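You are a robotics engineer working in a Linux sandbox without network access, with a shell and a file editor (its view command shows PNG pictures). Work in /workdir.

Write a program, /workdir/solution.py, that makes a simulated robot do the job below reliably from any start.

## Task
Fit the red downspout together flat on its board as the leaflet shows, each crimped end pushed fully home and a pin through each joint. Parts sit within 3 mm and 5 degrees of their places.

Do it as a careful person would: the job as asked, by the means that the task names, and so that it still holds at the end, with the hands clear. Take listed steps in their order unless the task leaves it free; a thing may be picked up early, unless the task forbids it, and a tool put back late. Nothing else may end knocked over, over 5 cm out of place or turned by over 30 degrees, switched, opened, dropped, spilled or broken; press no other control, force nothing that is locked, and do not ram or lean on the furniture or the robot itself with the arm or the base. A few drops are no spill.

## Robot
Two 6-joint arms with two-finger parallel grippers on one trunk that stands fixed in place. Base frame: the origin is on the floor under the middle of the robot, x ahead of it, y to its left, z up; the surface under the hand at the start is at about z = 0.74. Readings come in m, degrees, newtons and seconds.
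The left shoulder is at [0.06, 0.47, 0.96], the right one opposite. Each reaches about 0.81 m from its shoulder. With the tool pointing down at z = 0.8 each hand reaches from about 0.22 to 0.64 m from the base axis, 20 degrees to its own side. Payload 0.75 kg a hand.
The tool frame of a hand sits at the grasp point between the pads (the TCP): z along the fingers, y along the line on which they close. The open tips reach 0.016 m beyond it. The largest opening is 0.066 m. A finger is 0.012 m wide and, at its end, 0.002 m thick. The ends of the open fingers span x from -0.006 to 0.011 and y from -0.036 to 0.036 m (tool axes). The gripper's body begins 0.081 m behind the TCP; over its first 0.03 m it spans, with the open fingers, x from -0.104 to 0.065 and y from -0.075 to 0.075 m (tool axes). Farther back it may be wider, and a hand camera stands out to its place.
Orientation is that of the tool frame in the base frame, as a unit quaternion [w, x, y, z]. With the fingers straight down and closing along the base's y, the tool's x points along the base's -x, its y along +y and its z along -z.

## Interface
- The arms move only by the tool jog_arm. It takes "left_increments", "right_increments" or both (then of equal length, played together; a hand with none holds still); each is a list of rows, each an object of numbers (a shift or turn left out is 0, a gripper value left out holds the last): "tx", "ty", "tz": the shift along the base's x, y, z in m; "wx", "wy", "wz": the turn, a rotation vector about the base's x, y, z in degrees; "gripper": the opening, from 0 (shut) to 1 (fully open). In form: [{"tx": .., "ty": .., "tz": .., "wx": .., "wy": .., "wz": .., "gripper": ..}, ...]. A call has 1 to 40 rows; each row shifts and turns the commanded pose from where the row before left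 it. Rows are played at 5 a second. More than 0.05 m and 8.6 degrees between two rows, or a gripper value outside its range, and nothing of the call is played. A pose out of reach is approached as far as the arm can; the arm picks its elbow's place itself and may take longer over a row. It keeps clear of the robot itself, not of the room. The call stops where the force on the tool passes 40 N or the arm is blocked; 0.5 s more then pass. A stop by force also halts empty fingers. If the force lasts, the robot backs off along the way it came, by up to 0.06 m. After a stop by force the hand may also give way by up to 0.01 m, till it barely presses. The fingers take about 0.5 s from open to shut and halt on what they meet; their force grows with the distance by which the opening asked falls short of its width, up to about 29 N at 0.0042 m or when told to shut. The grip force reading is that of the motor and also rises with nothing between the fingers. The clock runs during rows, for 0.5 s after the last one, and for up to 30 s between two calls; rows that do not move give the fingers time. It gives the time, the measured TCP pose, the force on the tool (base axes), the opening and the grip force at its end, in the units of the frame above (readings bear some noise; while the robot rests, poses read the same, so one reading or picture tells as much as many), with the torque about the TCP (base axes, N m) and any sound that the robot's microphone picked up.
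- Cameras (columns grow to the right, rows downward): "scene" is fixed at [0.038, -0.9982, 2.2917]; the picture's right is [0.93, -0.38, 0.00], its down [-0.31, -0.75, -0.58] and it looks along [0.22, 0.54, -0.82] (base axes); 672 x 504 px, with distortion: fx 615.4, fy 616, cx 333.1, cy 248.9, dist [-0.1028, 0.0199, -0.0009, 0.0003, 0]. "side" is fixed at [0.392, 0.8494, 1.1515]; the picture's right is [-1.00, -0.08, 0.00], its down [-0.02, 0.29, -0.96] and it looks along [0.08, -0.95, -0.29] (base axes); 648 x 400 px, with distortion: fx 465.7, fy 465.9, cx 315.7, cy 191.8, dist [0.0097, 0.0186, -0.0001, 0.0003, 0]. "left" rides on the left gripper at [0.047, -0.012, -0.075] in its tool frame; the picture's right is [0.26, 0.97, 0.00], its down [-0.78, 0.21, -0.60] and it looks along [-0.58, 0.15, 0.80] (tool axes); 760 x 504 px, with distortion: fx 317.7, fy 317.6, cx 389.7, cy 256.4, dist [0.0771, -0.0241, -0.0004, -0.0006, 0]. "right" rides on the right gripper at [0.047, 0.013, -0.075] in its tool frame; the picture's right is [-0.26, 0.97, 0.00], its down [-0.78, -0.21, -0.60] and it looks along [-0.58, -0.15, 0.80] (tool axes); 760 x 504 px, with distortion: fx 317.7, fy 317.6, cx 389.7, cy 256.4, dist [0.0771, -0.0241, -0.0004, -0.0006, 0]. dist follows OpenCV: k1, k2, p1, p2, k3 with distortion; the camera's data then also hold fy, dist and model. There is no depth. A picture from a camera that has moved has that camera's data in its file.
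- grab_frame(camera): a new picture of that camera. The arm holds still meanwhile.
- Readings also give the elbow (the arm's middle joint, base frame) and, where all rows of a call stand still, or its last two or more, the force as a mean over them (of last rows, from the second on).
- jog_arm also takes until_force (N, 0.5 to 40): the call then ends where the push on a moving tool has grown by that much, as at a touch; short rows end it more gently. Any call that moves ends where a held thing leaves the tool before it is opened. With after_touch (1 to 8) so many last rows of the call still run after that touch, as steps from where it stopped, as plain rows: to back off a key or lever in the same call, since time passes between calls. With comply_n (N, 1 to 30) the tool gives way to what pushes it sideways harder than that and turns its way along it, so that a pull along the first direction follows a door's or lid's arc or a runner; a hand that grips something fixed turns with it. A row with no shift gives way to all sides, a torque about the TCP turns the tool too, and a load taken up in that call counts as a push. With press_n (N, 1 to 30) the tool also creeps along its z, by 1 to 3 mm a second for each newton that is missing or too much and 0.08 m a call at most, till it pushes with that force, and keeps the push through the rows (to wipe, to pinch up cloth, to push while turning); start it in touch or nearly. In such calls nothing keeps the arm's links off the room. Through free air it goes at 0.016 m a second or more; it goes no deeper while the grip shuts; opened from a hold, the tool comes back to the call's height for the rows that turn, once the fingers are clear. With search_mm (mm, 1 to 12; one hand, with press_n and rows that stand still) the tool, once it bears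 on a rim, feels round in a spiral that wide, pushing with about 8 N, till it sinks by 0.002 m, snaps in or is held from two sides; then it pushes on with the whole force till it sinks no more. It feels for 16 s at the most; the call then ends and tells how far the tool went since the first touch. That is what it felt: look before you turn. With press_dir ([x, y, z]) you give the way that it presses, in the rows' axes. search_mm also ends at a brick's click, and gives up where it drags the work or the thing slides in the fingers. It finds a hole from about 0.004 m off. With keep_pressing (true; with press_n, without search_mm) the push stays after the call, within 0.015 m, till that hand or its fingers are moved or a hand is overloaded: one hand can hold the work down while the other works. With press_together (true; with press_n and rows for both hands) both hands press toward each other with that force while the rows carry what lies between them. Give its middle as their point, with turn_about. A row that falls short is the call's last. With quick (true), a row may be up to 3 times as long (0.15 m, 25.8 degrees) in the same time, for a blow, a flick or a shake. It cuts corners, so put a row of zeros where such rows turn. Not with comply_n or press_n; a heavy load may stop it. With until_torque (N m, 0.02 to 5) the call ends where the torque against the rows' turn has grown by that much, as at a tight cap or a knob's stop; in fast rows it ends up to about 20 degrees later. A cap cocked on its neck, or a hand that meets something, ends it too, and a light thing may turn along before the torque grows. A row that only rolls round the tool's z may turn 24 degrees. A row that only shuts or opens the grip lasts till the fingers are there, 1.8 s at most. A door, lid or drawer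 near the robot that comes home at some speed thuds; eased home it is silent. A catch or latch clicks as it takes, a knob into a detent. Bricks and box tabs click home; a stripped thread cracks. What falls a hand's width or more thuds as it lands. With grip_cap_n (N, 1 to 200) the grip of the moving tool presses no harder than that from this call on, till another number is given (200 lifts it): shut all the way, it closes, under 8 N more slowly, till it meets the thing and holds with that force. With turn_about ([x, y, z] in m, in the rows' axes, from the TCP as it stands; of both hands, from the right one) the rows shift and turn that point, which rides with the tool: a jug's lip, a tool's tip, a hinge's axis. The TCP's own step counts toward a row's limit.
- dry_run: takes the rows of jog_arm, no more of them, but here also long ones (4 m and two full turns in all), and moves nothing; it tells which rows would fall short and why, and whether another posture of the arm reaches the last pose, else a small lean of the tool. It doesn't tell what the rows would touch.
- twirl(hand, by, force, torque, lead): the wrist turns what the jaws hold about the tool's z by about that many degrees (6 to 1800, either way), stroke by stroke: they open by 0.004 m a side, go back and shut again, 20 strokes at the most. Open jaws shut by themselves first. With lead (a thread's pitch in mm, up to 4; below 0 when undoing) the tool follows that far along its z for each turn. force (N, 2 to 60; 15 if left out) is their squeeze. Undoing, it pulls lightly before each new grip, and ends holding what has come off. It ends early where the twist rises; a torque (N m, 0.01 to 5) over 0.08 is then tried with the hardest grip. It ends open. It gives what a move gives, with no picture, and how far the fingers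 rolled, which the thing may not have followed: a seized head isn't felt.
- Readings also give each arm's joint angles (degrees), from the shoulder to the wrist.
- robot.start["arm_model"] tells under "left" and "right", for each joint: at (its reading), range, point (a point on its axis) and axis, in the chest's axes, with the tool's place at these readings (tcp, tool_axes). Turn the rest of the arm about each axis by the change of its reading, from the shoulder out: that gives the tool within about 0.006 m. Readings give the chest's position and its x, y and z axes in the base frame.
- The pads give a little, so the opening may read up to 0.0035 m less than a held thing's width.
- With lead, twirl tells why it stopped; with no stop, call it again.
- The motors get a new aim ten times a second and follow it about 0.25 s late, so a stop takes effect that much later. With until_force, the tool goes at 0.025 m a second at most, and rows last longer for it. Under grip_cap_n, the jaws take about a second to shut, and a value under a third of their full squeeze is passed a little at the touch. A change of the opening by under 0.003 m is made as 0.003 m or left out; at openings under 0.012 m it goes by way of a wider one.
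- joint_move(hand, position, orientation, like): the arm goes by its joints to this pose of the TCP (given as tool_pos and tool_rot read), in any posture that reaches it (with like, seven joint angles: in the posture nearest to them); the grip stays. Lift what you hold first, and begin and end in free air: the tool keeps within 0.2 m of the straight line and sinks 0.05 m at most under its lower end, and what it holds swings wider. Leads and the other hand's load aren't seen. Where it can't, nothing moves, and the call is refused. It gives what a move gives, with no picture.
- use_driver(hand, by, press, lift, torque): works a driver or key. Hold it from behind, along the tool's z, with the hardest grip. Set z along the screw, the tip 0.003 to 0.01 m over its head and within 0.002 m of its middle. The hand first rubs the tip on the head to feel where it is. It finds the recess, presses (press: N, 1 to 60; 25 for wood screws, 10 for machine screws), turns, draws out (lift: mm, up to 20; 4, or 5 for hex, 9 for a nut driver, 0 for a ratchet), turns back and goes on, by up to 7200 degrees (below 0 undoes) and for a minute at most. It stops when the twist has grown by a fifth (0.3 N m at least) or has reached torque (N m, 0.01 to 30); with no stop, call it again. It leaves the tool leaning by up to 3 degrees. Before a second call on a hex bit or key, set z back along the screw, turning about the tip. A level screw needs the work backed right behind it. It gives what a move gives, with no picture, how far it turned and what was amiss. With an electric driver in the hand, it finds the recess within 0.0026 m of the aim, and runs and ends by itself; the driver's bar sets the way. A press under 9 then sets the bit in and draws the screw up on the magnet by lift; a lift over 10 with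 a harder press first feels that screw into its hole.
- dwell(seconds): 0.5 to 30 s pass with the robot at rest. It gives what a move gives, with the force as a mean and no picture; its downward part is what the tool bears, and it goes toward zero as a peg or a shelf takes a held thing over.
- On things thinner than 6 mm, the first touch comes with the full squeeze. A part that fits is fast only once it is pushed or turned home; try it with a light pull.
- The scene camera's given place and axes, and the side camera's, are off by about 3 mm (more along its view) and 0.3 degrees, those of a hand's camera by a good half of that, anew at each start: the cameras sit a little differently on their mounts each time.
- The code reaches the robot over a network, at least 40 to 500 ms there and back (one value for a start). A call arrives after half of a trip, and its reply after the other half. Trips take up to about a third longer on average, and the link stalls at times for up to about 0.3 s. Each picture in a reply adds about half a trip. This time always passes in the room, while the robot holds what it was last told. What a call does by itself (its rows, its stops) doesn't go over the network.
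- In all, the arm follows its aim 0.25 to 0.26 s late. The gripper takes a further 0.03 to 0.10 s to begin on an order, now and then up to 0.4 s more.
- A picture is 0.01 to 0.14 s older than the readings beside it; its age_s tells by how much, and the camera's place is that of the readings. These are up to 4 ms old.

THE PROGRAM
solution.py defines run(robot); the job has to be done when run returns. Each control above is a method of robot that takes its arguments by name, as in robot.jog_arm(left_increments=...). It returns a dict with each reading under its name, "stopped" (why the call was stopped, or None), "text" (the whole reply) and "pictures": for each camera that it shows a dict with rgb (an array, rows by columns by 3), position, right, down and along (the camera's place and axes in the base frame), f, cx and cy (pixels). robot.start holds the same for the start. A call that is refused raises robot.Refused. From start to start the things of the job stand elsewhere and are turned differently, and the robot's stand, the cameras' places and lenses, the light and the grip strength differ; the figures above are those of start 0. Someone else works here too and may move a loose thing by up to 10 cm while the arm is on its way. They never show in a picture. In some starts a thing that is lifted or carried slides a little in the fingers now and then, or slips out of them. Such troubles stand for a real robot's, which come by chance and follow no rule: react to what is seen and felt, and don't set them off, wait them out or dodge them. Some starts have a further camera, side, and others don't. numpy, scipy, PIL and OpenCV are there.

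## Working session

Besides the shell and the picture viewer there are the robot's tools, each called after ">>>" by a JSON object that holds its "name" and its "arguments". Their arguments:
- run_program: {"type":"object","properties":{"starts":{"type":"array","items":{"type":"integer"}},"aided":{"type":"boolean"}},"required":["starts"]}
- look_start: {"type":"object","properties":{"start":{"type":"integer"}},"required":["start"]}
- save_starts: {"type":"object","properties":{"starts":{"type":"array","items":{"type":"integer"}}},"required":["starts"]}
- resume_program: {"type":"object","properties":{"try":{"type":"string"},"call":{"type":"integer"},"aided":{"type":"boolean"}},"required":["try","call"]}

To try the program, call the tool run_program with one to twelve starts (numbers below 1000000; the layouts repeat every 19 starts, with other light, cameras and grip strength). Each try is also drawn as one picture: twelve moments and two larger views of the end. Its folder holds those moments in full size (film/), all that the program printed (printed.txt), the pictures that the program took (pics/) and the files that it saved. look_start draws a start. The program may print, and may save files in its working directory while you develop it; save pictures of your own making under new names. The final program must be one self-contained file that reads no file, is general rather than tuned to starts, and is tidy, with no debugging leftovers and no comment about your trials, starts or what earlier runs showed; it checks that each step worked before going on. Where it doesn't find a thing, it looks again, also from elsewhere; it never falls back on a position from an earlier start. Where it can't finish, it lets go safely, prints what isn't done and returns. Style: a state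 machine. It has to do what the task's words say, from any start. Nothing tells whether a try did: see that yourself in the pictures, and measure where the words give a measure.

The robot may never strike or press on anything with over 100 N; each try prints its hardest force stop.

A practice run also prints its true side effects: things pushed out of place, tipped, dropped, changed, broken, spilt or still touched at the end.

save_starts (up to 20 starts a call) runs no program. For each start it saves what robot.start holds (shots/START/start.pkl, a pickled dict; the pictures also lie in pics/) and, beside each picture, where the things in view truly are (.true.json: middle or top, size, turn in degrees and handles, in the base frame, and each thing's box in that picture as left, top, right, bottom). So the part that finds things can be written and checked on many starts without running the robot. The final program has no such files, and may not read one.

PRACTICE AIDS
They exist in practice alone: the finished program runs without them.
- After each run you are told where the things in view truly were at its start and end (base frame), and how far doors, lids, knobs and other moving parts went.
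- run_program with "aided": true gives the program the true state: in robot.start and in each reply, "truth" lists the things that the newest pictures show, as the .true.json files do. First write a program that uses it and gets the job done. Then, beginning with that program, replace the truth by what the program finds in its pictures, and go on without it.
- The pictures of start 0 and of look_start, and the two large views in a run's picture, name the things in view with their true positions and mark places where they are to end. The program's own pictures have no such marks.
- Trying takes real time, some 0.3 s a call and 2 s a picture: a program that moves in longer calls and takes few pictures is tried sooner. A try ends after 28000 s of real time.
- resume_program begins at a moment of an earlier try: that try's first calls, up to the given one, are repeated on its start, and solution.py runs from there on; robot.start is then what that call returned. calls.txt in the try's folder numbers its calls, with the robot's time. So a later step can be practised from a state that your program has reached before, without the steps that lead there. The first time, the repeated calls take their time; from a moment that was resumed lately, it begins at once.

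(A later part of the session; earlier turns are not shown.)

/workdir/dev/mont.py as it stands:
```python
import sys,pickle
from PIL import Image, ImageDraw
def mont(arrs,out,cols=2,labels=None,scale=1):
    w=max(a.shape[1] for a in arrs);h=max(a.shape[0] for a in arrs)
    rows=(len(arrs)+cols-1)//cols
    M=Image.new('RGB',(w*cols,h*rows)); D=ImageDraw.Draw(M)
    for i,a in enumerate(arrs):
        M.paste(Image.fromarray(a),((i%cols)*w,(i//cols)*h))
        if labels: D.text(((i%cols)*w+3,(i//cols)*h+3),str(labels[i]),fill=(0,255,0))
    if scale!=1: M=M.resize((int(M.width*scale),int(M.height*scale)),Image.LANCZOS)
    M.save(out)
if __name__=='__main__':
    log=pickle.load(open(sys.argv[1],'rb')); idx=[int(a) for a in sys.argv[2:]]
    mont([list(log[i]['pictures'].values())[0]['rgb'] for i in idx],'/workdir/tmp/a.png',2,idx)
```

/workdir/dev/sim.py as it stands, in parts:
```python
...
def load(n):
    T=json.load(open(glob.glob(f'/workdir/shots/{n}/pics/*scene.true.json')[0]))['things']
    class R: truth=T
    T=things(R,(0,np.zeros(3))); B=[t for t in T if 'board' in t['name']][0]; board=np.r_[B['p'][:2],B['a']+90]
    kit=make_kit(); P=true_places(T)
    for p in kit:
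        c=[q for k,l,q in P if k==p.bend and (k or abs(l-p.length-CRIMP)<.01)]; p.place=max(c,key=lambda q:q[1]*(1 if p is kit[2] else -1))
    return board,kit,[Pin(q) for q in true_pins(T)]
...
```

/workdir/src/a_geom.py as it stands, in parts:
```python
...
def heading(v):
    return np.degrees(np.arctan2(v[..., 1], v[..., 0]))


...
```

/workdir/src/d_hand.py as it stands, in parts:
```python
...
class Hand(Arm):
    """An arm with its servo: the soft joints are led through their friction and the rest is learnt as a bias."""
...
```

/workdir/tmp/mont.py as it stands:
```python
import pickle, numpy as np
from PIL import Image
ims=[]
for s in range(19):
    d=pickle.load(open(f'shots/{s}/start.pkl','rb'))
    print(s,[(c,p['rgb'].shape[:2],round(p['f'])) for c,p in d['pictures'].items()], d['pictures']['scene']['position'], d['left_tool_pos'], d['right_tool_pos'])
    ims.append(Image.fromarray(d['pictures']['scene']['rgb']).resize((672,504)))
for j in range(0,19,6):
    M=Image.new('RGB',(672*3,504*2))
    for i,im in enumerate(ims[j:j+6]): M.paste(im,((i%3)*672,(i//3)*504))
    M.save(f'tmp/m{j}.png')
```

>>> {"name": "run_program", "arguments": {"starts": [1,11], "aided": true}}

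```text
start 1: the program ran to its end; ended at 1015 s after 483 calls; force stops 0; side effects: none; picture: runs/025_start1/film.png
truly, at the start (base frame, m): red elbow middle [0.342, 0.366, 0.792], turned -89.0 degrees; short red pipe middle [0.384, -0.143, 0.792], turned 57.0 degrees; red elbow middle [0.53, 0.352, 0.792], turned -14.0 degrees; long red pipe middle [0.586, -0.03, 0.792], turned -89.0 degrees; red elbow middle [0.554, -0.352, 0.792], turned -89.0 degrees; medium red pipe middle [0.359, -0.297, 0.792], turned -151.0 degrees; sheet pin middle [0.444, 0.167, 0.758], turned -156.0 degrees; sheet pin middle [0.356, 0.026, 0.758], turned -103.0 degrees; sheet pin middle [0.399, 0.192, 0.758], turned 139.0 degrees; sheet pin middle [0.342, 0.088, 0.758], turned -138.0 degrees; sheet pin middle [0.509, 0.001, 0.758], turned -135.0 degrees; downspout kit board middle [0.451, 0.007, 0.755], turned -89.0 degrees
truly, at the end (base frame, m): red elbow middle [0.405, 0.211, 0.792], turned -90.0 degrees; short red pipe middle [0.402, 0.344, 0.792], turned 177.0 degrees; red elbow middle [0.315, 0.384, 0.793], turned 178.0 degrees; long red pipe middle [0.263, 0.52, 0.787], turned 100.0 degrees; red elbow middle [0.554, -0.352, 0.792], turned -89.0 degrees; medium red pipe middle [0.359, -0.297, 0.792], turned -151.0 degrees; sheet pin middle [0.417, 0.104, 0.758], turned -69.0 degrees; sheet pin middle [0.358, 0.033, 0.759], turned -103.0 degrees; sheet pin middle [0.45, 0.256, 0.758], turned 170.0 degrees; sheet pin middle [0.347, 0.093, 0.759], turned -138.0 degrees; sheet pin middle [0.515, 0.056, 0.758], turned -110.0 degrees; downspout kit board middle [0.451, 0.007, 0.755], turned -89.0 degrees
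 S[ 0.1 -0.3 -0.2] moved[ 0. -0.  0.]
     seam B S [35.4  1.8 -0.3]
232 [746s] PUSH B left lean0 tw0 tilt0 w57/66 lift0.0 cost0.7 [  0.338   0.28  270.288]->[  0.373   0.273 270.023]
     seen 234 B[ 1.5 -0.   0.9] moved[-0.   0.9 -0.2]
250 [811s] MEASURE 
     seen 256 B[1.7 0.1 0.8] moved[-0.  0. -0.] S[-28.4  -6.1   5.7] moved[-0.  -0.   0.3]
     seam B S [-1.5  0.3  3.9]
256 [825s] MEASURE 
     seen 262 S[-27.1  -7.1   6.6] moved[-0.  -0.   0.2] A[-25.3  -3.1   5. ] moved[ 0.4 -0.   0. ]
     seam S A [ 3.7 -2.  -4.6]
262 [838s] MEASURE 
  !! TROUBLE 268 the second elbow is not where it was
     seam A L [ 2.5 -7.6 -1.4]
268 [851s] RECOVER 
268 [851s] SURVEY 
  located False B[ 1.5 -0.1  0.8] S[-28.1  -6.    5.9] A[-23.2  -4.6   7.7] L[-0.7  1.5 -0. ] C[ 0.2  2.7 -0.1] M[-1.1  2.8 -0.3] p[ 0.2 -1.3  0.8] p[-0.3 -0.3  1.8] p[ 1.  -0.9  0.8] p[ 1.9  0.4 -2.2]
  located True B[1.5 0.  0.7] S[-28.7  -6.8   6.3] A[-22.4  -5.    8.4] L[-0.6  1.5 -0. ] C[ 0.3  2.6 -0.1] M[-1.3  2.7 -0.1] p[ 0.2 -1.3  0.8] p[ 0.3 -0.1  1.8] p[ 1.9 -0.8  0.8] p[ 1.9  0.4 -2.2] p[ 2.2 -0.7 -1.2]
361 [1156s] MEASURE 
     seen 367 A[-20.4  -4.5   7.1] moved[ 0.2  0.1 -0.1] L[-1.2  1.4  0. ] moved[-0.  0. -0.]
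     seam A L [ 13.8   8.8 -10.1]
367 [1183s] CARRY A left lean12 tw0 tilt0 w57/66 lift0.105 cost6.2 [  0.517   0.153 347.309]->[  0.434   0.339 360.   ]
     seen 370 A[-19.7  -3.8   6.2] moved[ 0.8  0.5 -0.9]
     seen 387 A[-10.9  -4.3   7. ] moved[ 2.8 -1.2  1.1]
  !! TROUBLE 387 a part is not where it was
387 [1262s] RECOVER 
387 [1262s] SURVEY 
  located True B[1.2 0.6 0.5] S[101.4  -0.8 179.7] A[-0.6 -1.5 -0.6] L[-0.5  1.3 -0.3] C[ 0.4  4.1 -0.5] M[-1.2  2.7 -0.3] p[ 0.2 -1.3  0.8] p[ 0.1 -0.2  1.8] p[ 1.3 -0.8  0.8] p[ 1.5 -0.1  0.8] p[ 3.  -1.5  1.8]
434 [1389s] MEASURE 
     seen 440 A[-0.9 -1.5 -0.4] moved[-0.  0. -0.] L[-0.2  0.8  0.2] moved[ 0. -0.  0.]
     seam A L [ 0.5  0.8 -1.4]
440 [1411s] CARRY p left lean25 tw0 tilt0 w13/28 lift0.028 cost0.5 [  0.504   0.007 315.   ]->[  0.504   0.059 340.   ]
     seen 443 p[2.3 0.5 0.8] moved[0.8 0.6 0. ]
     seen 458 p[ 2.7 -0.2 -0.2] moved[ 3.5 -2.6 -1. ]
458 [1454s] CARRY S left lean-12 tw0 tilt0 w57/66 lift0.028 cost0.8 [  0.485   0.338 177.978]->[  0.345   0.345 356.878]
     seen 463 S[ 101.3   -0.9 -179.6] moved[0.1 0.1 0.6]
476 [1522s] MEASURE 
  !! TROUBLE 482 the second elbow is not where it was
TRUE seams [ 6.4 -1.  -3. ] [2.1 0.1 1. ] [ -28.3  164.1 -168. ] [-921.6 -181.5  171. ] [  66.1 -148.4   13. ]

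start 11: the program ran to its end; ended at 815 s after 398 calls; force stops 0; side effects: none; picture: runs/025_start11/film.png
truly, at the start (base frame, m): red elbow middle [0.346, 0.41, 0.792], turned -90.0 degrees; short red pipe middle [0.346, 0.181, 0.792], turned 65.0 degrees; red elbow middle [0.534, 0.393, 0.792], turned -15.0 degrees; long red pipe middle [0.585, 0.011, 0.792], turned -90.0 degrees; red elbow middle [0.549, -0.31, 0.792], turned -90.0 degrees; medium red pipe middle [0.392, -0.313, 0.792], turned 165.0 degrees; sheet pin middle [0.467, 0.017, 0.758], turned -152.0 degrees; sheet pin middle [0.368, -0.085, 0.758], turned 12.0 degrees; sheet pin middle [0.396, 0.025, 0.758], turned 27.0 degrees; sheet pin middle [0.495, -0.02, 0.758], turned -140.0 degrees; sheet pin middle [0.513, 0.162, 0.758], turned -8.0 degrees; downspout kit board middle [0.45, 0.05, 0.755], turned -90.0 degrees
truly, at the end (base frame, m): red elbow middle [0.407, 0.249, 0.792], turned -88.0 degrees; short red pipe middle [0.487, 0.204, 0.792], turned -13.0 degrees; red elbow middle [0.563, 0.147, 0.792], turned -15.0 degrees; long red pipe middle [0.586, 0.007, 0.792], turned -91.0 degrees; red elbow middle [0.549, -0.13, 0.792], turned -90.0 degrees; medium red pipe middle [0.45, -0.183, 0.792], turned -166.0 degrees; sheet pin middle [0.474, 0.02, 0.759], turned -152.0 degrees; sheet pin middle [0.375, -0.084, 0.759], turned 12.0 degrees; sheet pin middle [0.403, 0.028, 0.759], turned 27.0 degrees; sheet pin middle [0.501, -0.015, 0.759], turned -140.0 degrees; sheet pin middle [0.491, 0.101, 0.758], turned 132.0 degrees; downspout kit board middle [0.45, 0.05, 0.755], turned -90.0 degrees; downspout leaflet middle [0.881, 0.203, 0.873], turned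 -79.0 degrees
 S[ 0.7  0.5 -0.6] moved[ 0.   0.  -0.1]
     seam B S [39.7  1.2 -0.6]
217 [683s] PUSH B left lean0 tw0 tilt0 w57/66 lift0.0 cost0.7 [  0.33    0.319 271.711]->[  0.37    0.311 271.151]
     seen 219 B[0.7 0.4 0.8] moved[-0.4  0.4 -0.1]
230 [734s] MEASURE 
     seen 236 B[0.3 1.1 0.7] moved[ 0. -0.  0.] S[ 0.6 -0.3 -0.8] moved[-0.  0. -0.]
     seam B S [-1.3 -0.9 -1.5]
236 [749s] CARRY C right lean0 tw0 tilt0 w57/66 lift0.028 cost0.5 [  0.584  -0.248 269.766]->[  0.587  -0.104 270.358]
     seen 239 C[-1.4  0.6  0.5] moved[-2.   0.1  0.4]
252 [798s] MEASURE 
     seen 258 C[ 0.2 -0.5  0.2] moved[ 0.  0. -0.] L[ 1.2  0.7 -0.4] moved[ 0.   0.1 -0. ]
     seam C L [41.7  3.8  0.6]
258 [813s] PUSH C right lean0 tw0 tilt0 w57/66 lift0.0 cost0.5 [  0.589  -0.108 269.962]->[  0.585  -0.066 269.343]
     seen 260 C[-2.6  0.5  0.8] moved[-2.8  1.   0.6]
278 [879s] MEASURE 
     seen 284 C[ 0.6 -0.5 -0.7] moved[ 0.  -0.1 -0.1] L[ 0.7 -0.7  0.4] moved[ 0.1 -0.   0. ]
     seam C L [ 0.4  0.2 -1.1]
284 [893s] CARRY M right lean0 tw0 tilt0 w57/66 lift0.028 cost0.1 [  0.458  -0.333 165.079]->[  0.474  -0.175 193.019]
     seen 286 M[-0.9 -1.1  0.4] moved[ 0.4 -0.8  0. ]
298 [934s] MEASURE 
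     seen 304 M[-0.6  0.6  0. ] moved[-0. -0.  0.] C[ 0.4 -0.2  0.1] moved[-0. -0.  0.]
     seam M C [39.5 -1.2 -1.1]
304 [950s] PUSH M right lean0 tw0 tilt0 w57/66 lift0.0 cost0.1 [  0.476  -0.175 192.772]->[  0.515  -0.167 193.87 ]
     seen 306 M[-1.5 -0.1  0.3] moved[-0.9 -0.7  0.2]
316 [995s] MEASURE 
     seen 322 M[-0.8 -0.5  0.7] moved[0. 0. 0.] C[ 0.4  0.6 -0.7] moved[ 0.  0. -0.]
     seam M C [0.1 0.7 0.4]
322 [1010s] MEASURE 
     seen 329 A[ 0.2 -0.1 -0.4] moved[ 0.   0.  -0.1] L[-0.3  1.   0.4] moved[ 0.  0. -0.]
     seam A L [ 1.1 -0.1 -0.2]
329 [1041s] PIN L left lean35 tw0 [ 0.486  0.095 39.   ]
     seen 332 p[   8.6    0.5 -178.7] moved[ 1.9 -0.2  3. ]
  !! TROUBLE 338 the hole in the long pipe is out of reach
338 [1078s] RECOVER 
343 [1105s] SURVEY 
     standing [[inf, inf, inf, inf], [inf, np.float64(23.3), inf, inf, inf, inf], [inf, inf, inf, inf], [inf, inf, inf], [inf, inf, inf, inf]]
  located True B[0.6 1.2 0.5] S[ 0.4 -0.2 -0.7] A[ 0.2 -0.2 -1.4] L[-0.2  1.   0.1] C[ 0.8  0.7 -1. ] M[-0.2  0.1  0.1] p[ 0.8 -0.3  0.3] p[ 0.1 -0.3  0.3] p[ 0.5  0.2 -0.7] p[ 1.6 -0.4 -0.7] p[   8.9    0.7 -179.7]
391 [1254s] MEASURE 
  !! TROUBLE 397 the long pipe is not where it was
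TRUE seams [ 2.1 -1.5 -1. ] [ 2.   0.4 -2. ] [0.2 0.4 0. ] [0.8 0.9 1. ] [ 1.4  0.5 -1. ]
```

```bash
cd /workdir && cut -c1-230 runs/025_start1/printed.txt | head -70
```

```text
0 [0s] SURVEY 
  located True B[ 1.3 -0.6  0.2] S[ 0.  -2.4 -0. ] A[-0.9 -1.1 -0.2] L[-0.   1.8 -0.2] C[-0.4  3.1 -0. ] M[-1.   2.6 -0.2] p[1.1 0.3 0.8] p[ 1.1  1.1 -0.2] p[ 0.8 -0.9  0.8] p[ 1.7  0.4 -2.2] p[ 2.4 -0.3 -1.2]
48 [160s] CARRY p left lean0 tw0 tilt0 w13/28 lift0.028 cost0.0 [  0.437   0.17  294.   ]->[  0.403   0.108 380.   ]
     seen 51 p[2.  0.4 0.8] moved[0.9 0.  0. ]
     seen 61 p[ 1.4 -1.4  0.8] moved[ 2.3 -7.8  1. ]
61 [217s] CARRY p left lean0 tw0 tilt0 w13/28 lift0.028 cost0.0 [  0.397   0.194 228.   ]->[  0.452   0.258 260.   ]
     seen 64 p[ 2.2  1.3 -0.2] moved[0.8 8.  0. ]
64 [230s] CARRY p left lean0 tw0 tilt0 w13/28 lift0.028 cost0.0 [  0.403   0.188 228.   ]->[  0.452   0.258 260.   ]
     seen 66 p[ 2.   0.9 -0.2] moved[-0.2 -0.4  0. ]
     seen 81 p[ 1.5 -0.1  1.8] moved[ 0.3 -5.4  1. ]
81 [271s] CARRY A left lean0 tw0 tilt0 w57/66 lift0.028 cost0.7 [  0.472   0.401 345.072]->[  0.5     0.197 345.033]
     seen 85 A[-0.7 -0.9 -0.9] moved[ 0.1  0.3 -0.7]
96 [316s] MEASURE 
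     seen 102 A[ 0.  -0.4 -0.1] moved[0. 0. 0.] L[-0.3  1.6  0.3] moved[ 0. -0.  0.]
     seam A L [41.  -5.8 -0.6]
102 [332s] PUSH A left lean0 tw0 tilt0 w57/66 lift0.0 cost0.7 [  0.503   0.197 346.119]->[  0.499   0.157 345.556]
     seen 104 A[ 0.  -0.3 -0.7] moved[-0.   0.  -0.6]
118 [391s] MEASURE 
     seen 124 A[ 0.7 -0.4 -0.2] moved[-0. -0.  0.] L[0.1 0.6 0.9] moved[ 0.  0. -0.]
     seam A L [ 0.2 -0.2 -0.8]
124 [407s] CARRY S right lean0 tw0 tilt0 w57/66 lift0.028 cost0.1 [ 0.349 -0.185 56.213]->[  0.368  -0.086 -40.   ]
     seen 127 S[-1.1 -2.1  0.2] moved[-1.1  0.2  0.2]
     seen 143 S[1.  0.4 0. ] moved[ 0.  0. -0.]
143 [462s] CARRY S left lean35 tw0 tilt0 w57/66 lift0.028 cost1.1 [  0.369  -0.089 -40.747]->[  0.392   0.183 -14.018]
     seen 147 S[ 1.2 -0.1  0.1] moved[ 0.2 -0.4  0.1]
160 [525s] MEASURE 
     seen 166 S[ 1.  -0.6  0.2] moved[ 0. -0.  0.] A[ 1.  -0.  -1.5] moved[ 0.   0.  -0.1]
     seam S A [38.1  0.9 -1.7]
166 [543s] PUSH S left lean0 tw0 tilt0 w57/66 lift0.0 cost0.2 [  0.394   0.181 -13.586]->[  0.432   0.175 344.688]
     seen 168 S[ 0.8 -1.1  0.3] moved[-0.2 -0.5  0.1]
183 [613s] MEASURE 
     seen 189 S[ 0.  -0.5 -0.3] moved[ 0. -0.  0.] A[ 0.2 -0.9  0.3] moved[ 0.  -0.   0.2]
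     seam S A [ 6.2  0.8 -0.4]
189 [628s] MEASURE 
     seen 195 A[ 0.1 -0.7  0.6] moved[-0. -0.  0.] L[-0.8  0.4  0.6] moved[ 0.   0.1 -0. ]
     seam A L [ 0.4  0.  -0.9]
195 [641s] PUSH S left lean0 tw0 tilt0 w57/66 lift0.0 cost0.2 [  0.432   0.174 344.908]->[  0.438   0.173 344.786]
     seen 197 S[ 0.  -0.4 -0.7] moved[ 0.   0.1 -0.4]
206 [675s] MEASURE 
     seen 212 S[-0.1 -0.5 -0.3] moved[0. 0. 0.] A[ 0.8 -0.3 -0.1] moved[ 0.  0. -0.]
     seam S A [ 0.9  0.9 -0.7]
212 [688s] CARRY B left lean0 tw0 tilt0 w57/66 lift0.028 cost0.5 [  0.302   0.43  270.407]->[  0.334   0.284 269.89 ]
     seen 214 B[ 0.8 -1.3  0.1] moved[-0.5 -0.8 -0.1]
226 [731s] MEASURE 
     seen 232 B[ 1.5 -1.   1.1] moved[ 0.1  0.1 -0. ] S[ 0.1 -0.3 -0.2] moved[ 0. -0.  0.]
     seam B S [35.4  1.8 -0.3]
232 [746s] PUSH B left lean0 tw0 tilt0 w57/66 lift0.0 cost0.7 [  0.338   0.28  270.288]->[  0.373   0.273 270.023]
     seen 234 B[ 1.5 -0.   0.9] moved[-0.   0.9 -0.2]
250 [811s] MEASURE 
     seen 256 B[1.7 0.1 0.8] moved[-0.  0. -0.] S[-28.4  -6.1   5.7] moved[-0.  -0.   0.3]
     seam B S [-1.5  0.3  3.9]
256 [825s] MEASURE 
     seen 262 S[-27.1  -7.1   6.6] moved[-0.  -0.   0.2] A[-25.3  -3.1   5. ] moved[ 0.4 -0.   0. ]
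     seam S A [ 3.7 -2.  -4.6]
262 [838s] MEASURE 
  !! TROUBLE 268 the second elbow is not where it was
     seam A L [ 2.5 -7.6 -1.4]
268 [851s] RECOVER 
268 [851s] SURVEY 
  located False B[ 1.5 -0.1  0.8] S[-28.1  -6.    5.9] A[-23.2  -4.6   7.7] L[-0.7  1.5 -0. ] C[ 0.2  2.7 -0.1] M[-1.1  2.8 -0.3] p[ 0.2 -1.3  0.8] p[-0.3 -0.3  1.8] p[ 1.  -0.9  0.8] p[ 1.9  0.4 -2.2]
  located True B[1.5 0.  0.7] S[-28.7  -6.8   6.3] A[-22.4  -5.    8.4] L[-0.6  1.5 -0. ] C[ 0.3  2.6 -0.1] M[-1.3  2.7 -0.1] p[ 0.2 -1.3  0.8] p[ 0.3 -0.1  1.8] p[ 1.9 -0.8  0.8] p[ 1.9  0.4 -2.2] p[ 2.2 -0.7 -1.2]
361 [1156s] MEASURE 
     seen 367 A[-20.4  -4.5   7.1] moved[ 0.2  0.1 -0.1] L[-1.2  1.4  0. ] moved[-0.  0. -0.]
     seam A L [ 13.8   8.8 -10.1]
367 [1183s] CARRY A left lean12 tw0 tilt0 w57/66 lift0.105 cost6.2 [  0.517   0.153 347.309]->[  0.434   0.339 360.   ]
     seen 370 A[-19.7  -3.8   6.2] moved[ 0.8  0.5 -0.9]
     seen 387 A[-10.9  -4.3   7. ] moved[ 2.8 -1.2  1.1]
  !! TROUBLE 387 a part is not where it was
387 [1262s] RECOVER 
387 [1262s] SURVEY 
```

```bash
cd /workdir && cut -c1-230 runs/025_start11/printed.txt | head -48
```

```text
0 [0s] SURVEY 
  located True B[-0.3  0.5  0.1] S[ 0.3 -0.5  0.3] A[-0.2 -0.1 -0.2] L[ 0.   1.2 -0.1] C[ 0.7  0.6 -0.1] M[-1.2 -0.4  0.3] p[ 0.6 -0.5  0.3] p[ 1.1  0.4 -0.7] p[ 0.3 -0.6 -0.7] p[ 1.7  0.3 -0.7] p[-0.5 -0.5  0.3]
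48 [170s] CARRY p left lean0 tw0 tilt0 w13/28 lift0.028 cost0.2 [ 0.513  0.155 81.   ]->[ 0.483  0.098 40.   ]
     seen 51 p[-39.9 -30.8 122.3] moved[0. 0. 0.]
  !! TROUBLE 51 a pin is not where it was
51 [200s] RECOVER 
51 [200s] SURVEY 
  located True B[-0.8  1.3 -0.4] S[ 0.1 -0.5  0.2] A[-0.1 -0.4 -0.1] L[-0.   1.2 -0.3] C[0.6 0.5 0. ] M[-1.4 -0.3  0.3] p[ 0.8 -0.3  0.3] p[ 0.1 -0.3  0.3] p[ 0.3 -0.3 -0.7] p[ 11.5  -0.  179.3] p[ 1.6 -0.4 -0.7]
99 [332s] CARRY p left lean-25 tw0 tilt10 w13/28 lift0.028 cost2.2 [  0.572   0.144 138.   ]->[ 0.483  0.098 40.   ]
     seen 102 p[ 12.    0.1 179.3] moved[-0.4 -0.1  0. ]
     seen 113 p[ 10.5   0.2 178.3] moved[ 0.4 -4.2 -1. ]
113 [385s] CARRY A left lean0 tw0 tilt0 w57/66 lift0.028 cost0.7 [  0.481   0.442 344.646]->[  0.507   0.239 344.488]
     seen 117 A[-0.   0.2 -0.8] moved[ 0.   0.7 -0.7]
129 [425s] MEASURE 
     seen 135 A[ 0.6  0.4 -0.5] moved[ 0. -0.  0.] L[-0.1  1.4  0.5] moved[-0. -0.  0.]
     seam A L [40.  -1.8  0. ]
135 [439s] PUSH A left lean0 tw0 tilt0 w57/66 lift0.0 cost0.7 [  0.507   0.238 345.241]->[  0.506   0.198 345.27 ]
     seen 137 A[ 0.6  0.5 -1.2] moved[-0.   0.  -0.7]
152 [498s] MEASURE 
     seen 158 A[ 0.9  0.1 -0.3] moved[ 0. -0.  0.] L[-0.6  0.3  0.6] moved[ 0. -0.  0.]
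     seam A L [ 0.4 -0.1 -0.1]
158 [513s] CARRY S left lean0 tw0 tilt0 w57/66 lift0.028 cost0.1 [ 0.325  0.135 64.986]->[  0.399   0.224 -14.513]
     seen 160 S[ 0.3 -0.1 -0.2] moved[ 0.2  0.4 -0.5]
170 [549s] MEASURE 
     seen 176 S[ 0.1 -0.1 -0.3] moved[ 0.  0. -0.] A[ 0.9 -0.1  0.3] moved[-0. -0.  0.]
     seam S A [40.2  0.5  0.5]
176 [565s] PUSH S left lean0 tw0 tilt0 w57/66 lift0.0 cost0.2 [  0.399   0.224 -14.534]->[  0.437   0.213 346.006]
     seen 178 S[ 0.5 -0.1 -0.5] moved[ 0.4 -0.  -0.2]
193 [621s] MEASURE 
     seen 199 S[ 0.8  0.2 -0.3] moved[ 0. -0.  0.] A[ 0.1 -0.8  0.1] moved[ 0.  0. -0.]
     seam S A [ 1.   0.8 -1.6]
199 [637s] CARRY B left lean0 tw0 tilt0 w57/66 lift0.028 cost0.5 [  0.312   0.474 269.301]->[  0.33    0.32  271.458]
     seen 201 B[-1.2 -0.1 -0.2] moved[-0.4 -1.5  0.2]
211 [670s] MEASURE 
     seen 217 B[1.2 0.  1. ] moved[ 0. -0.  0.] S[ 0.7  0.5 -0.6] moved[ 0.   0.  -0.1]
     seam B S [39.7  1.2 -0.6]
217 [683s] PUSH B left lean0 tw0 tilt0 w57/66 lift0.0 cost0.7 [  0.33    0.319 271.711]->[  0.37    0.311 271.151]
     seen 219 B[0.7 0.4 0.8] moved[-0.4  0.4 -0.1]
230 [734s] MEASURE 
     seen 236 B[0.3 1.1 0.7] moved[ 0. -0.  0.] S[ 0.6 -0.3 -0.8] moved[-0.  0. -0.]
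     seam B S [-1.3 -0.9 -1.5]
236 [749s] CARRY C right lean0 tw0 tilt0 w57/66 lift0.028 cost0.5 [  0.584  -0.248 269.766]->[  0.587  -0.104 270.358]
     seen 239 C[-1.4  0.6  0.5] moved[-2.   0.1  0.4]
252 [798s] MEASURE 
     seen 258 C[ 0.2 -0.5  0.2] moved[ 0.  0. -0.] L[ 1.2  0.7 -0.4] moved[ 0.   0.1 -0. ]
     seam C L [41.7  3.8  0.6]
258 [813s] PUSH C right lean0 tw0 tilt0 w57/66 lift0.0 cost0.5 [  0.589  -0.108 269.962]->[  0.585  -0.066 269.343]
     seen 260 C[-2.6  0.5  0.8] moved[-2.8  1.   0.6]
```

View /workdir/runs/025_start1/film.png

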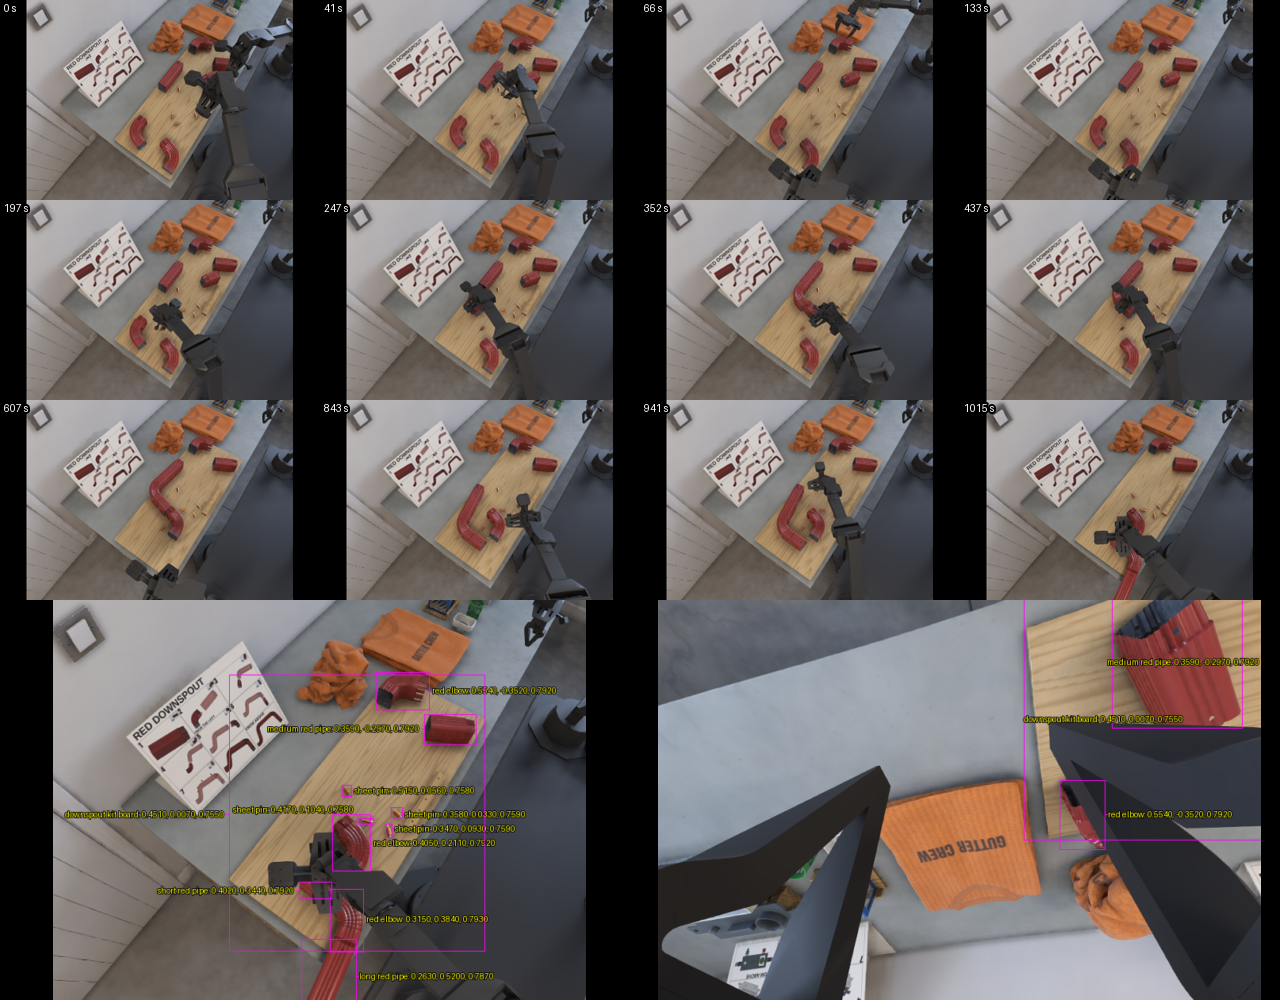

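```bash
cd /workdir && ls runs/025_start1/pics | tr '\n' ' ' | cut -c1-900; echo; grep -n "" runs/025_start1/calls.txt | sed -n '228,258p' | cut -d: -f2 | tr '\n' ';'; cat > dev/hp.py <<'E'
exec(open('/workdir/dev/lib.py').read())
run,job,a,b=sys.argv[1],*map(int,sys.argv[2:5])
d,hs,ps,pins,out=pickle.load(open(f'/workdir/runs/{run}/job{job}.pkl','rb'))
class R: start=None
for n,k,kw,r in pickle.load(open(f'/workdir/runs/{run}/log.pkl','rb')):
    if not a<=n<=b or k!='jog_arm': continue
    side='left' if 'left_increments' in kw else 'right'; R.start=r; h=Hand(side,R); h.errors=[x for x in hs if x['side']==side][0]['errors']; p,m=h.pose
    print(n,len(kw[side+'_increments']),(p*1e3).round(1),'yaw',heading(m[:,1]).round(1),'z-axis',np.degrees(m[:2,2]).round(1),'w',r[side+'_width'],'F',r[side+'_force'])
E
python dev/hp.py 025_start1 232 213 250
```

```text
000_left.json 000_left.png 000_right.json 000_right.png 000_scene.json 000_scene.png 000_side.json 000_side.png 005_left.json 005_left.png 008_left.json 008_left.png 011_left.json 011_left.png 013_left.json 013_left.png 016_left.json 016_left.png 018_left.json 018_left.png 021_left.json 021_left.png 024_left.json 024_left.png 026_left.json 026_left.png 029_left.json 029_left.png 031_left.json 031_left.png 035_right.json 035_right.png 038_right.json 038_right.png 041_right.json 041_right.png 043_right.json 043_right.png 046_right.json 046_right.png 048_right.json 048_right.png 051_right.json 051_right.png 054_right.json 054_right.png 056_right.json 056_right.png 059_right.json 059_right.png 061_right.json 061_right.png 067_left.json 067_left.png 079_left.json 079_left.png 083_left.json 083_left.png 085_left.json 085_left.png 103_left.json 103_left.png 107_left.json 107_left.png 122_left.j

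228 484.2 s grab_frame;229 487.0 s jog_arm;230 487.1 s grab_frame;231 490.4 s jog_arm;232 490.5 s grab_frame;233 498.6 s jog_arm;234 498.8 s grab_frame;235 500.5 s jog_arm;236 501.9 s jog_arm;237 504.4 s jog_arm;238 505.6 s jog_arm;239 507.4 s jog_arm;240 508.8 s jog_arm;241 510.2 s jog_arm;242 511.7 s jog_arm;243 513.9 s jog_arm;244 515.3 s jog_arm;245 517.1 s jog_arm;246 518.5 s jog_arm;247 520.0 s jog_arm;248 521.4 s jog_arm;249 522.6 s jog_arm;250 525.2 s jog_arm;251 528.3 s jog_arm;252 528.5 s grab_frame;253 531.6 s jog_arm;254 531.7 s grab_frame;255 534.6 s jog_arm;256 534.7 s grab_frame;257 537.5 s jog_arm;258 537.6 s grab_frame;213 15 [362.2 332.4 869.9] yaw 75.3 z-axis [ 0.6 -0.3] w 0.0659 F [2.9, -1.4, 0.4]
215 5 [357.8 333.8 853.3] yaw 75.3 z-axis [-0.2  0.1] w 0.0659 F [0.0, 0.6, -2.0]
216 9 [356.7 334.9 807.1] yaw 75.2 z-axis [-0.4  0.2] w 0.0659 F [-0.1, -0.5, -0.4]
217 2 [357.2 334.5 807.2] yaw 75.2 z-axis [-0.2  0.1] w 0.0566 F [-0.8, 1.0, 0.0]
218 17 [387.  187.4 833.7] yaw 74.9 z-axis [-0.8  0.4] w 0.0566 F [-0.6, 0.6, -0.8]
219 5 [386.3 188.3 813.5] yaw 74.9 z-axis [-0.2  0. ] w 0.0566 F [-0.6, 2.2, -1.5]
220 4 [390.3 185.3 813.1] yaw 74.8 z-axis [-0.1  0.1] w 0.0566 F [2.1, -2.0, -1.5]
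221 4 [388.5 185.8 812.8] yaw 74.9 z-axis [-0.6  0.3] w 0.0566 F [-0.7, 0.4, -2.4]
222 4 [388.5 186.2 814.3] yaw 74.8 z-axis [-0.6  0.2] w 0.0566 F [0.6, -1.0, -2.0]
223 5 [390.5 185.1 808.5] yaw 74.7 z-axis [ 0.1 -0.2] w 0.0566 F [1.2, -0.2, -0.8]
224 4 [391.3 184.7 808.5] yaw 74.7 z-axis [ 0.4 -0.4] w 0.0566 F [0.6, 0.5, -0.5]
225 2 [391.  185.2 808.7] yaw 74.7 z-axis [ 0.3 -0.2] w 0.0659 F [-0.2, 0.7, -1.2]
226 9 [392.  183.4 871. ] yaw 74.8 z-axis [ 0.2 -0.3] w 0.0659 F [-1.2, 0.3, -1.3]
227 14 [426.5 211.4 918. ] yaw 112.7 z-axis [0.2 0. ] w 0.0659 F [-2.0, 1.2, -0.8]
229 10 [405.1 226.4 915.8] yaw 111.3 z-axis [ 14.4 -10.9] w 0.0659 F [3.9, -2.2, 0.0]
231 13 [455.5 206.  954.8] yaw 169.1 z-axis [  5.2 -16.7] w 0.0659 F [-4.7, 1.7, -1.3]
233 36 [339.9 256.1 871.1] yaw 0.2 z-axis [ 0.4 -0.2] w 0.0659 F [4.1, -1.7, 0.6]
235 5 [337.3 259.  853.5] yaw 0.0 z-axis [-0.1  0.2] w 0.0659 F [-0.7, -0.4, -0.1]
236 4 [339.3 257.9 852.5] yaw -0.0 z-axis [-0.  -0.2] w 0.0659 F [1.8, -0.2, -0.3]
237 9 [340.1 257.2 807.2] yaw -0.0 z-axis [ 0.1 -0.3] w 0.0659 F [2.2, -1.6, -0.7]
238 2 [340.4 257.4 807.3] yaw -0.2 z-axis [ 0.2 -0.2] w 0.0566 F [1.7, -1.2, -0.6]
239 6 [340.4 257.9 807.7] yaw -0.2 z-axis [ 0.1 -0.2] w 0.0566 F [-2.2, 1.5, 0.3]
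240 4 [341.9 259.5 807.3] yaw 0.3 z-axis [ 0.1 -0.2] w 0.0566 F [1.7, -0.6, -0.4]
241 4 [340.8 260.6 807.8] yaw 0.1 z-axis [-0.1  0.1] w 0.0566 F [1.0, 0.1, -2.2]
242 4 [342.  259.6 809. ] yaw 0.1 z-axis [ 0.3 -0.2] w 0.0566 F [3.3, -1.4, -1.7]
243 8 [363.4 253.5 810.3] yaw 0.0 z-axis [ 0.3 -0.3] w 0.0566 F [-2.0, 0.3, -0.2]
244 4 [364.9 252.4 808.9] yaw -0.1 z-axis [ 0.1 -0. ] w 0.0566 F [-3.4, 2.8, -0.5]
245 6 [373.8 249.  808.3] yaw -0.4 z-axis [ 0.1 -0. ] w 0.0566 F [-2.9, 1.1, 0.0]
246 4 [374.2 249.6 807.8] yaw -0.1 z-axis [ 0.1 -0.2] w 0.0566 F [-0.1, 0.8, -1.9]
247 4 [373.8 250.  807.9] yaw -0.1 z-axis [-0.  -0.1] w 0.0566 F [2.7, -1.7, -2.7]
248 4 [374.1 249.8 808. ] yaw -0.1 z-axis [ 0.1 -0.2] w 0.0566 F [2.1, -1.6, -1.5]
249 2 [374.  250.  808.1] yaw 0.1 z-axis [ 0.1 -0.2] w 0.0659 F [0.4, -0.5, -2.3]
250 10 [373.8 250.7 870.3] yaw 0.4 z-axis [ 0.4 -0.2] w 0.0659 F [-1.2, 1.0, 0.1]
```

```bash
cd /workdir && ls && ls dev src runs && wc -l src/*.py && cat src/a_geom.py src/b_arm.py
```

```text
__pycache__
dev
pics
runs
shots
solution.py
src
start0
tmp
dev:
__pycache__
base.py
devkit.py
fitarm.py
grain.py
hp.py
hy.py
jl.py
kin.py
lay.py
lg.py
lib.py
map.pkl
map0.pkl
meas.py
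mk.sh
mont.py
pinkit.py
plot.py
pm.py
sh.sh
sim.py
t1.py
t2.py
t3.py
t4.py
trace.py
vis.py
x1.py
x2.py
x3.py
x4.py
x5.py
x6.py
x7.py
x8.py
x9.py
x_calib.py
x_servo.py

runs:
002_start2
003_start4
004_start14
004_start9
005_start9
006_start9
008_start0
008_start4
009_start0
010_start0
011_start0
012_start0
013_start0
014_start0
015_start0
016_start0
017_start0
018_start0
019_start0
020_start0
021_start0
022_start0
023_start19
023_start20
023_start21
023_start22
023_start23
023_start24
023_start25
023_start26
023_start27
023_start28
024_start1
024_start11
025_start1
025_start11

src:
a_geom.py
b_arm.py
c_view.py
d_hand.py
e_kit.py
f_find.py
g_plan.py
h_moves.py
i_route.py
j_job.py
   82 src/a_geom.py
   70 src/b_arm.py
  178 src/c_view.py
  137 src/d_hand.py
  128 src/e_kit.py
  244 src/f_find.py
  196 src/g_plan.py
  295 src/h_moves.py
   75 src/i_route.py
  456 src/j_job.py
 1861 total
"""Fits the red downspout together on its board and pins its joints.

Lengths are in metres and angles in degrees. A pose is a pair (position, rotation matrix).
"""
import collections
import copy
import enum
import itertools

import cv2
import numpy as np
from scipy.spatial.transform import Rotation

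# ---------------------------------------------------------------- geometry

UP = np.array([0.0, 0.0, 1.0])
DOWN = np.diag([-1.0, 1.0, -1.0])


def rot(axis, angles):
    """Rotation matrices about one of the three axes."""
    i, j = (axis + 1) % 3, (axis + 2) % 3
    c, s = np.cos(np.radians(angles)), np.sin(np.radians(angles))
    m = np.zeros(np.shape(angles) + (3, 3))
    m[..., axis, axis], m[..., i, i], m[..., j, j], m[..., j, i], m[..., i, j] = 1, c, c, s, -s
    return m


def rot_y(angles):
    return rot(1, angles)


def rot_z(angles):
    return rot(2, angles)


def apply(matrices, vectors):
    return (matrices @ np.asarray(vectors, float)[..., None])[..., 0]


def to_matrix(turn):
    return Rotation.from_rotvec(np.array(turn, float), degrees=True).as_matrix()


def to_turn(matrix):
    return Rotation.from_matrix(matrix).as_rotvec(degrees=True)


def norm(v):
    return np.linalg.norm(v, axis=-1)


def wrap(a):
    return (a + 180) % 360 - 180


def heading(v):
    return np.degrees(np.arctan2(v[..., 1], v[..., 0]))


def along(yaw):
    return rot_z(yaw)[..., 0]


def attitude(yaw, lean=0.0, roll=0.0):
    """Fingers down, then leaning out towards yaw, then rolled about themselves."""
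    return rot_z(yaw) @ rot_y(-lean) @ DOWN @ rot_z(roll)


def blend(a, b, t):
    return a[0] + (b[0] - a[0]) * t, to_matrix(to_turn(b[1] @ a[1].T) * t) @ a[1]


def raised(pose, by):
    return pose[0] + UP * by, pose[1]


def combinations(*values):
    """All combinations of some lists of numbers, as one array for each list."""
    return np.array(list(itertools.product(*values)), float).T


# ---------------------------------------------------------------- the arms

SIDES = {'left': 1, 'right': -1}
UPPER_ARM = np.array([0.0595, 0.0, 0.3])
FOREARM = 0.3
WRIST_TO_TCP = 0.1998
JOINT_LOW = np.array([-150, -60, 27, -140, 11, -168])
JOINT_HIGH = np.array([150, 68, 165, 140, 122, 168])
CAMERA_PLACE = np.array([0.04715, -0.01248, -0.07538])     # on the left hand, in tool axes
CAMERA_AXES = np.array([[0.2557, 0.9668, 0.0], [-0.7757, 0.2052, -0.5968], [-0.577, 0.1526, 0.8024]]).T
# Spread of the errors of an arm: joint zeros, base shift, base tilt, camera shift, camera turn.
ERROR_SPREAD = np.array([2.0] * 6 + [0.004, 0.004, 0.01] + [0.25] * 2 + [0.002] * 3 + [0.2] * 3)


class Arm:
    """Kinematics of one arm. 'Read' poses are the robot's own, 'true' ones are corrected."""

    def __init__(self, side):
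        self.side, self.sign = side, SIDES[side]
        self.shoulder = np.array([0.06, 0.47 * self.sign, 0.96])
        mirror = np.diag([1.0, self.sign, 1.0])
        axes = mirror @ CAMERA_AXES @ np.diag([self.sign, 1.0, 1.0])
        self.mount = mirror @ CAMERA_PLACE, Rotation.from_matrix(axes).as_matrix()
        self.errors = np.zeros(len(ERROR_SPREAD))
        self.load = np.zeros((0, 4))              # spheres round what it holds, in tool axes
        self.tint = 0.19, 0.31, np.log(160)       # how its camera shows the board: redness, yellowness, light

    def read_pose(self, q):
        r = rot_z(q[..., 0]) @ rot_y(q[..., 1])
        p = self.shoulder + r @ UPPER_ARM
        r = r @ rot_y(q[..., 2])
        p = p + r[..., 2] * FOREARM
        r = r @ rot_z(q[..., 3]) @ rot_y(q[..., 4]) @ rot_z(q[..., 5])
        return p + r[..., 2] * WRIST_TO_TCP, r

    def read_joints(self, pose):
        """Joint angles for a read pose; they are NaN out of reach."""
        w = pose[0] - pose[1][..., 2] * WRIST_TO_TCP - self.shoulder
        d, upper = norm(w), norm(UPPER_ARM)
        d = np.where((d > 0.15) & (d < upper + FOREARM - 1e-5), d, np.nan)
        crank = np.degrees(np.arctan2(UPPER_ARM[0], UPPER_ARM[2]))
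        q0 = heading(w)
        q1 = np.degrees(np.arccos(w[..., 2] / d) - np.arccos((upper**2 + d * d - FOREARM**2) / (2 * upper * d))) - crank
        q2 = 180 - np.degrees(np.arccos((upper**2 + FOREARM**2 - d * d) / (2 * upper * FOREARM))) + crank
        m = rot_y(-q1 - q2) @ rot_z(-q0) @ pose[1]
        q4 = np.degrees(np.arccos(np.clip(m[..., 2, 2], -1, 1)))
        return np.stack([q0, q1, q2, heading(m[..., 2]), q4, heading(m[..., 2, :] * [-1, 1, 0])], -1)

    def true_pose(self, q, errors=None):
        e = self.errors if errors is None else errors
        p, r = self.read_pose(q + e[:6])
        tilt = to_matrix([e[9], e[10], 0])
        return self.shoulder + e[6:9] + (p - self.shoulder) @ tilt.T, tilt @ r

    def joints(self, pose):
        """Joint readings at which the tool truly has this pose."""
        e = self.errors
        tilt = to_matrix([e[9], e[10], 0])
        return self.read_joints((self.shoulder + (pose[0] - self.shoulder - e[6:9]) @ tilt, tilt.T @ pose[1])) - e[:6]

    def leeway(self, q):
        """How far the joints stay from their limits; below zero they do not get there."""
        return np.nan_to_num(np.minimum(q - JOINT_LOW, JOINT_HIGH - q).min(-1), nan=-99.0)

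    def camera_pose(self, q, errors=None):
        e = self.errors if errors is None else errors
        p, r = self.true_pose(q, e)
        return p + r @ (self.mount[0] + e[11:14]), r @ to_matrix(e[14:17]) @ self.mount[1]
```

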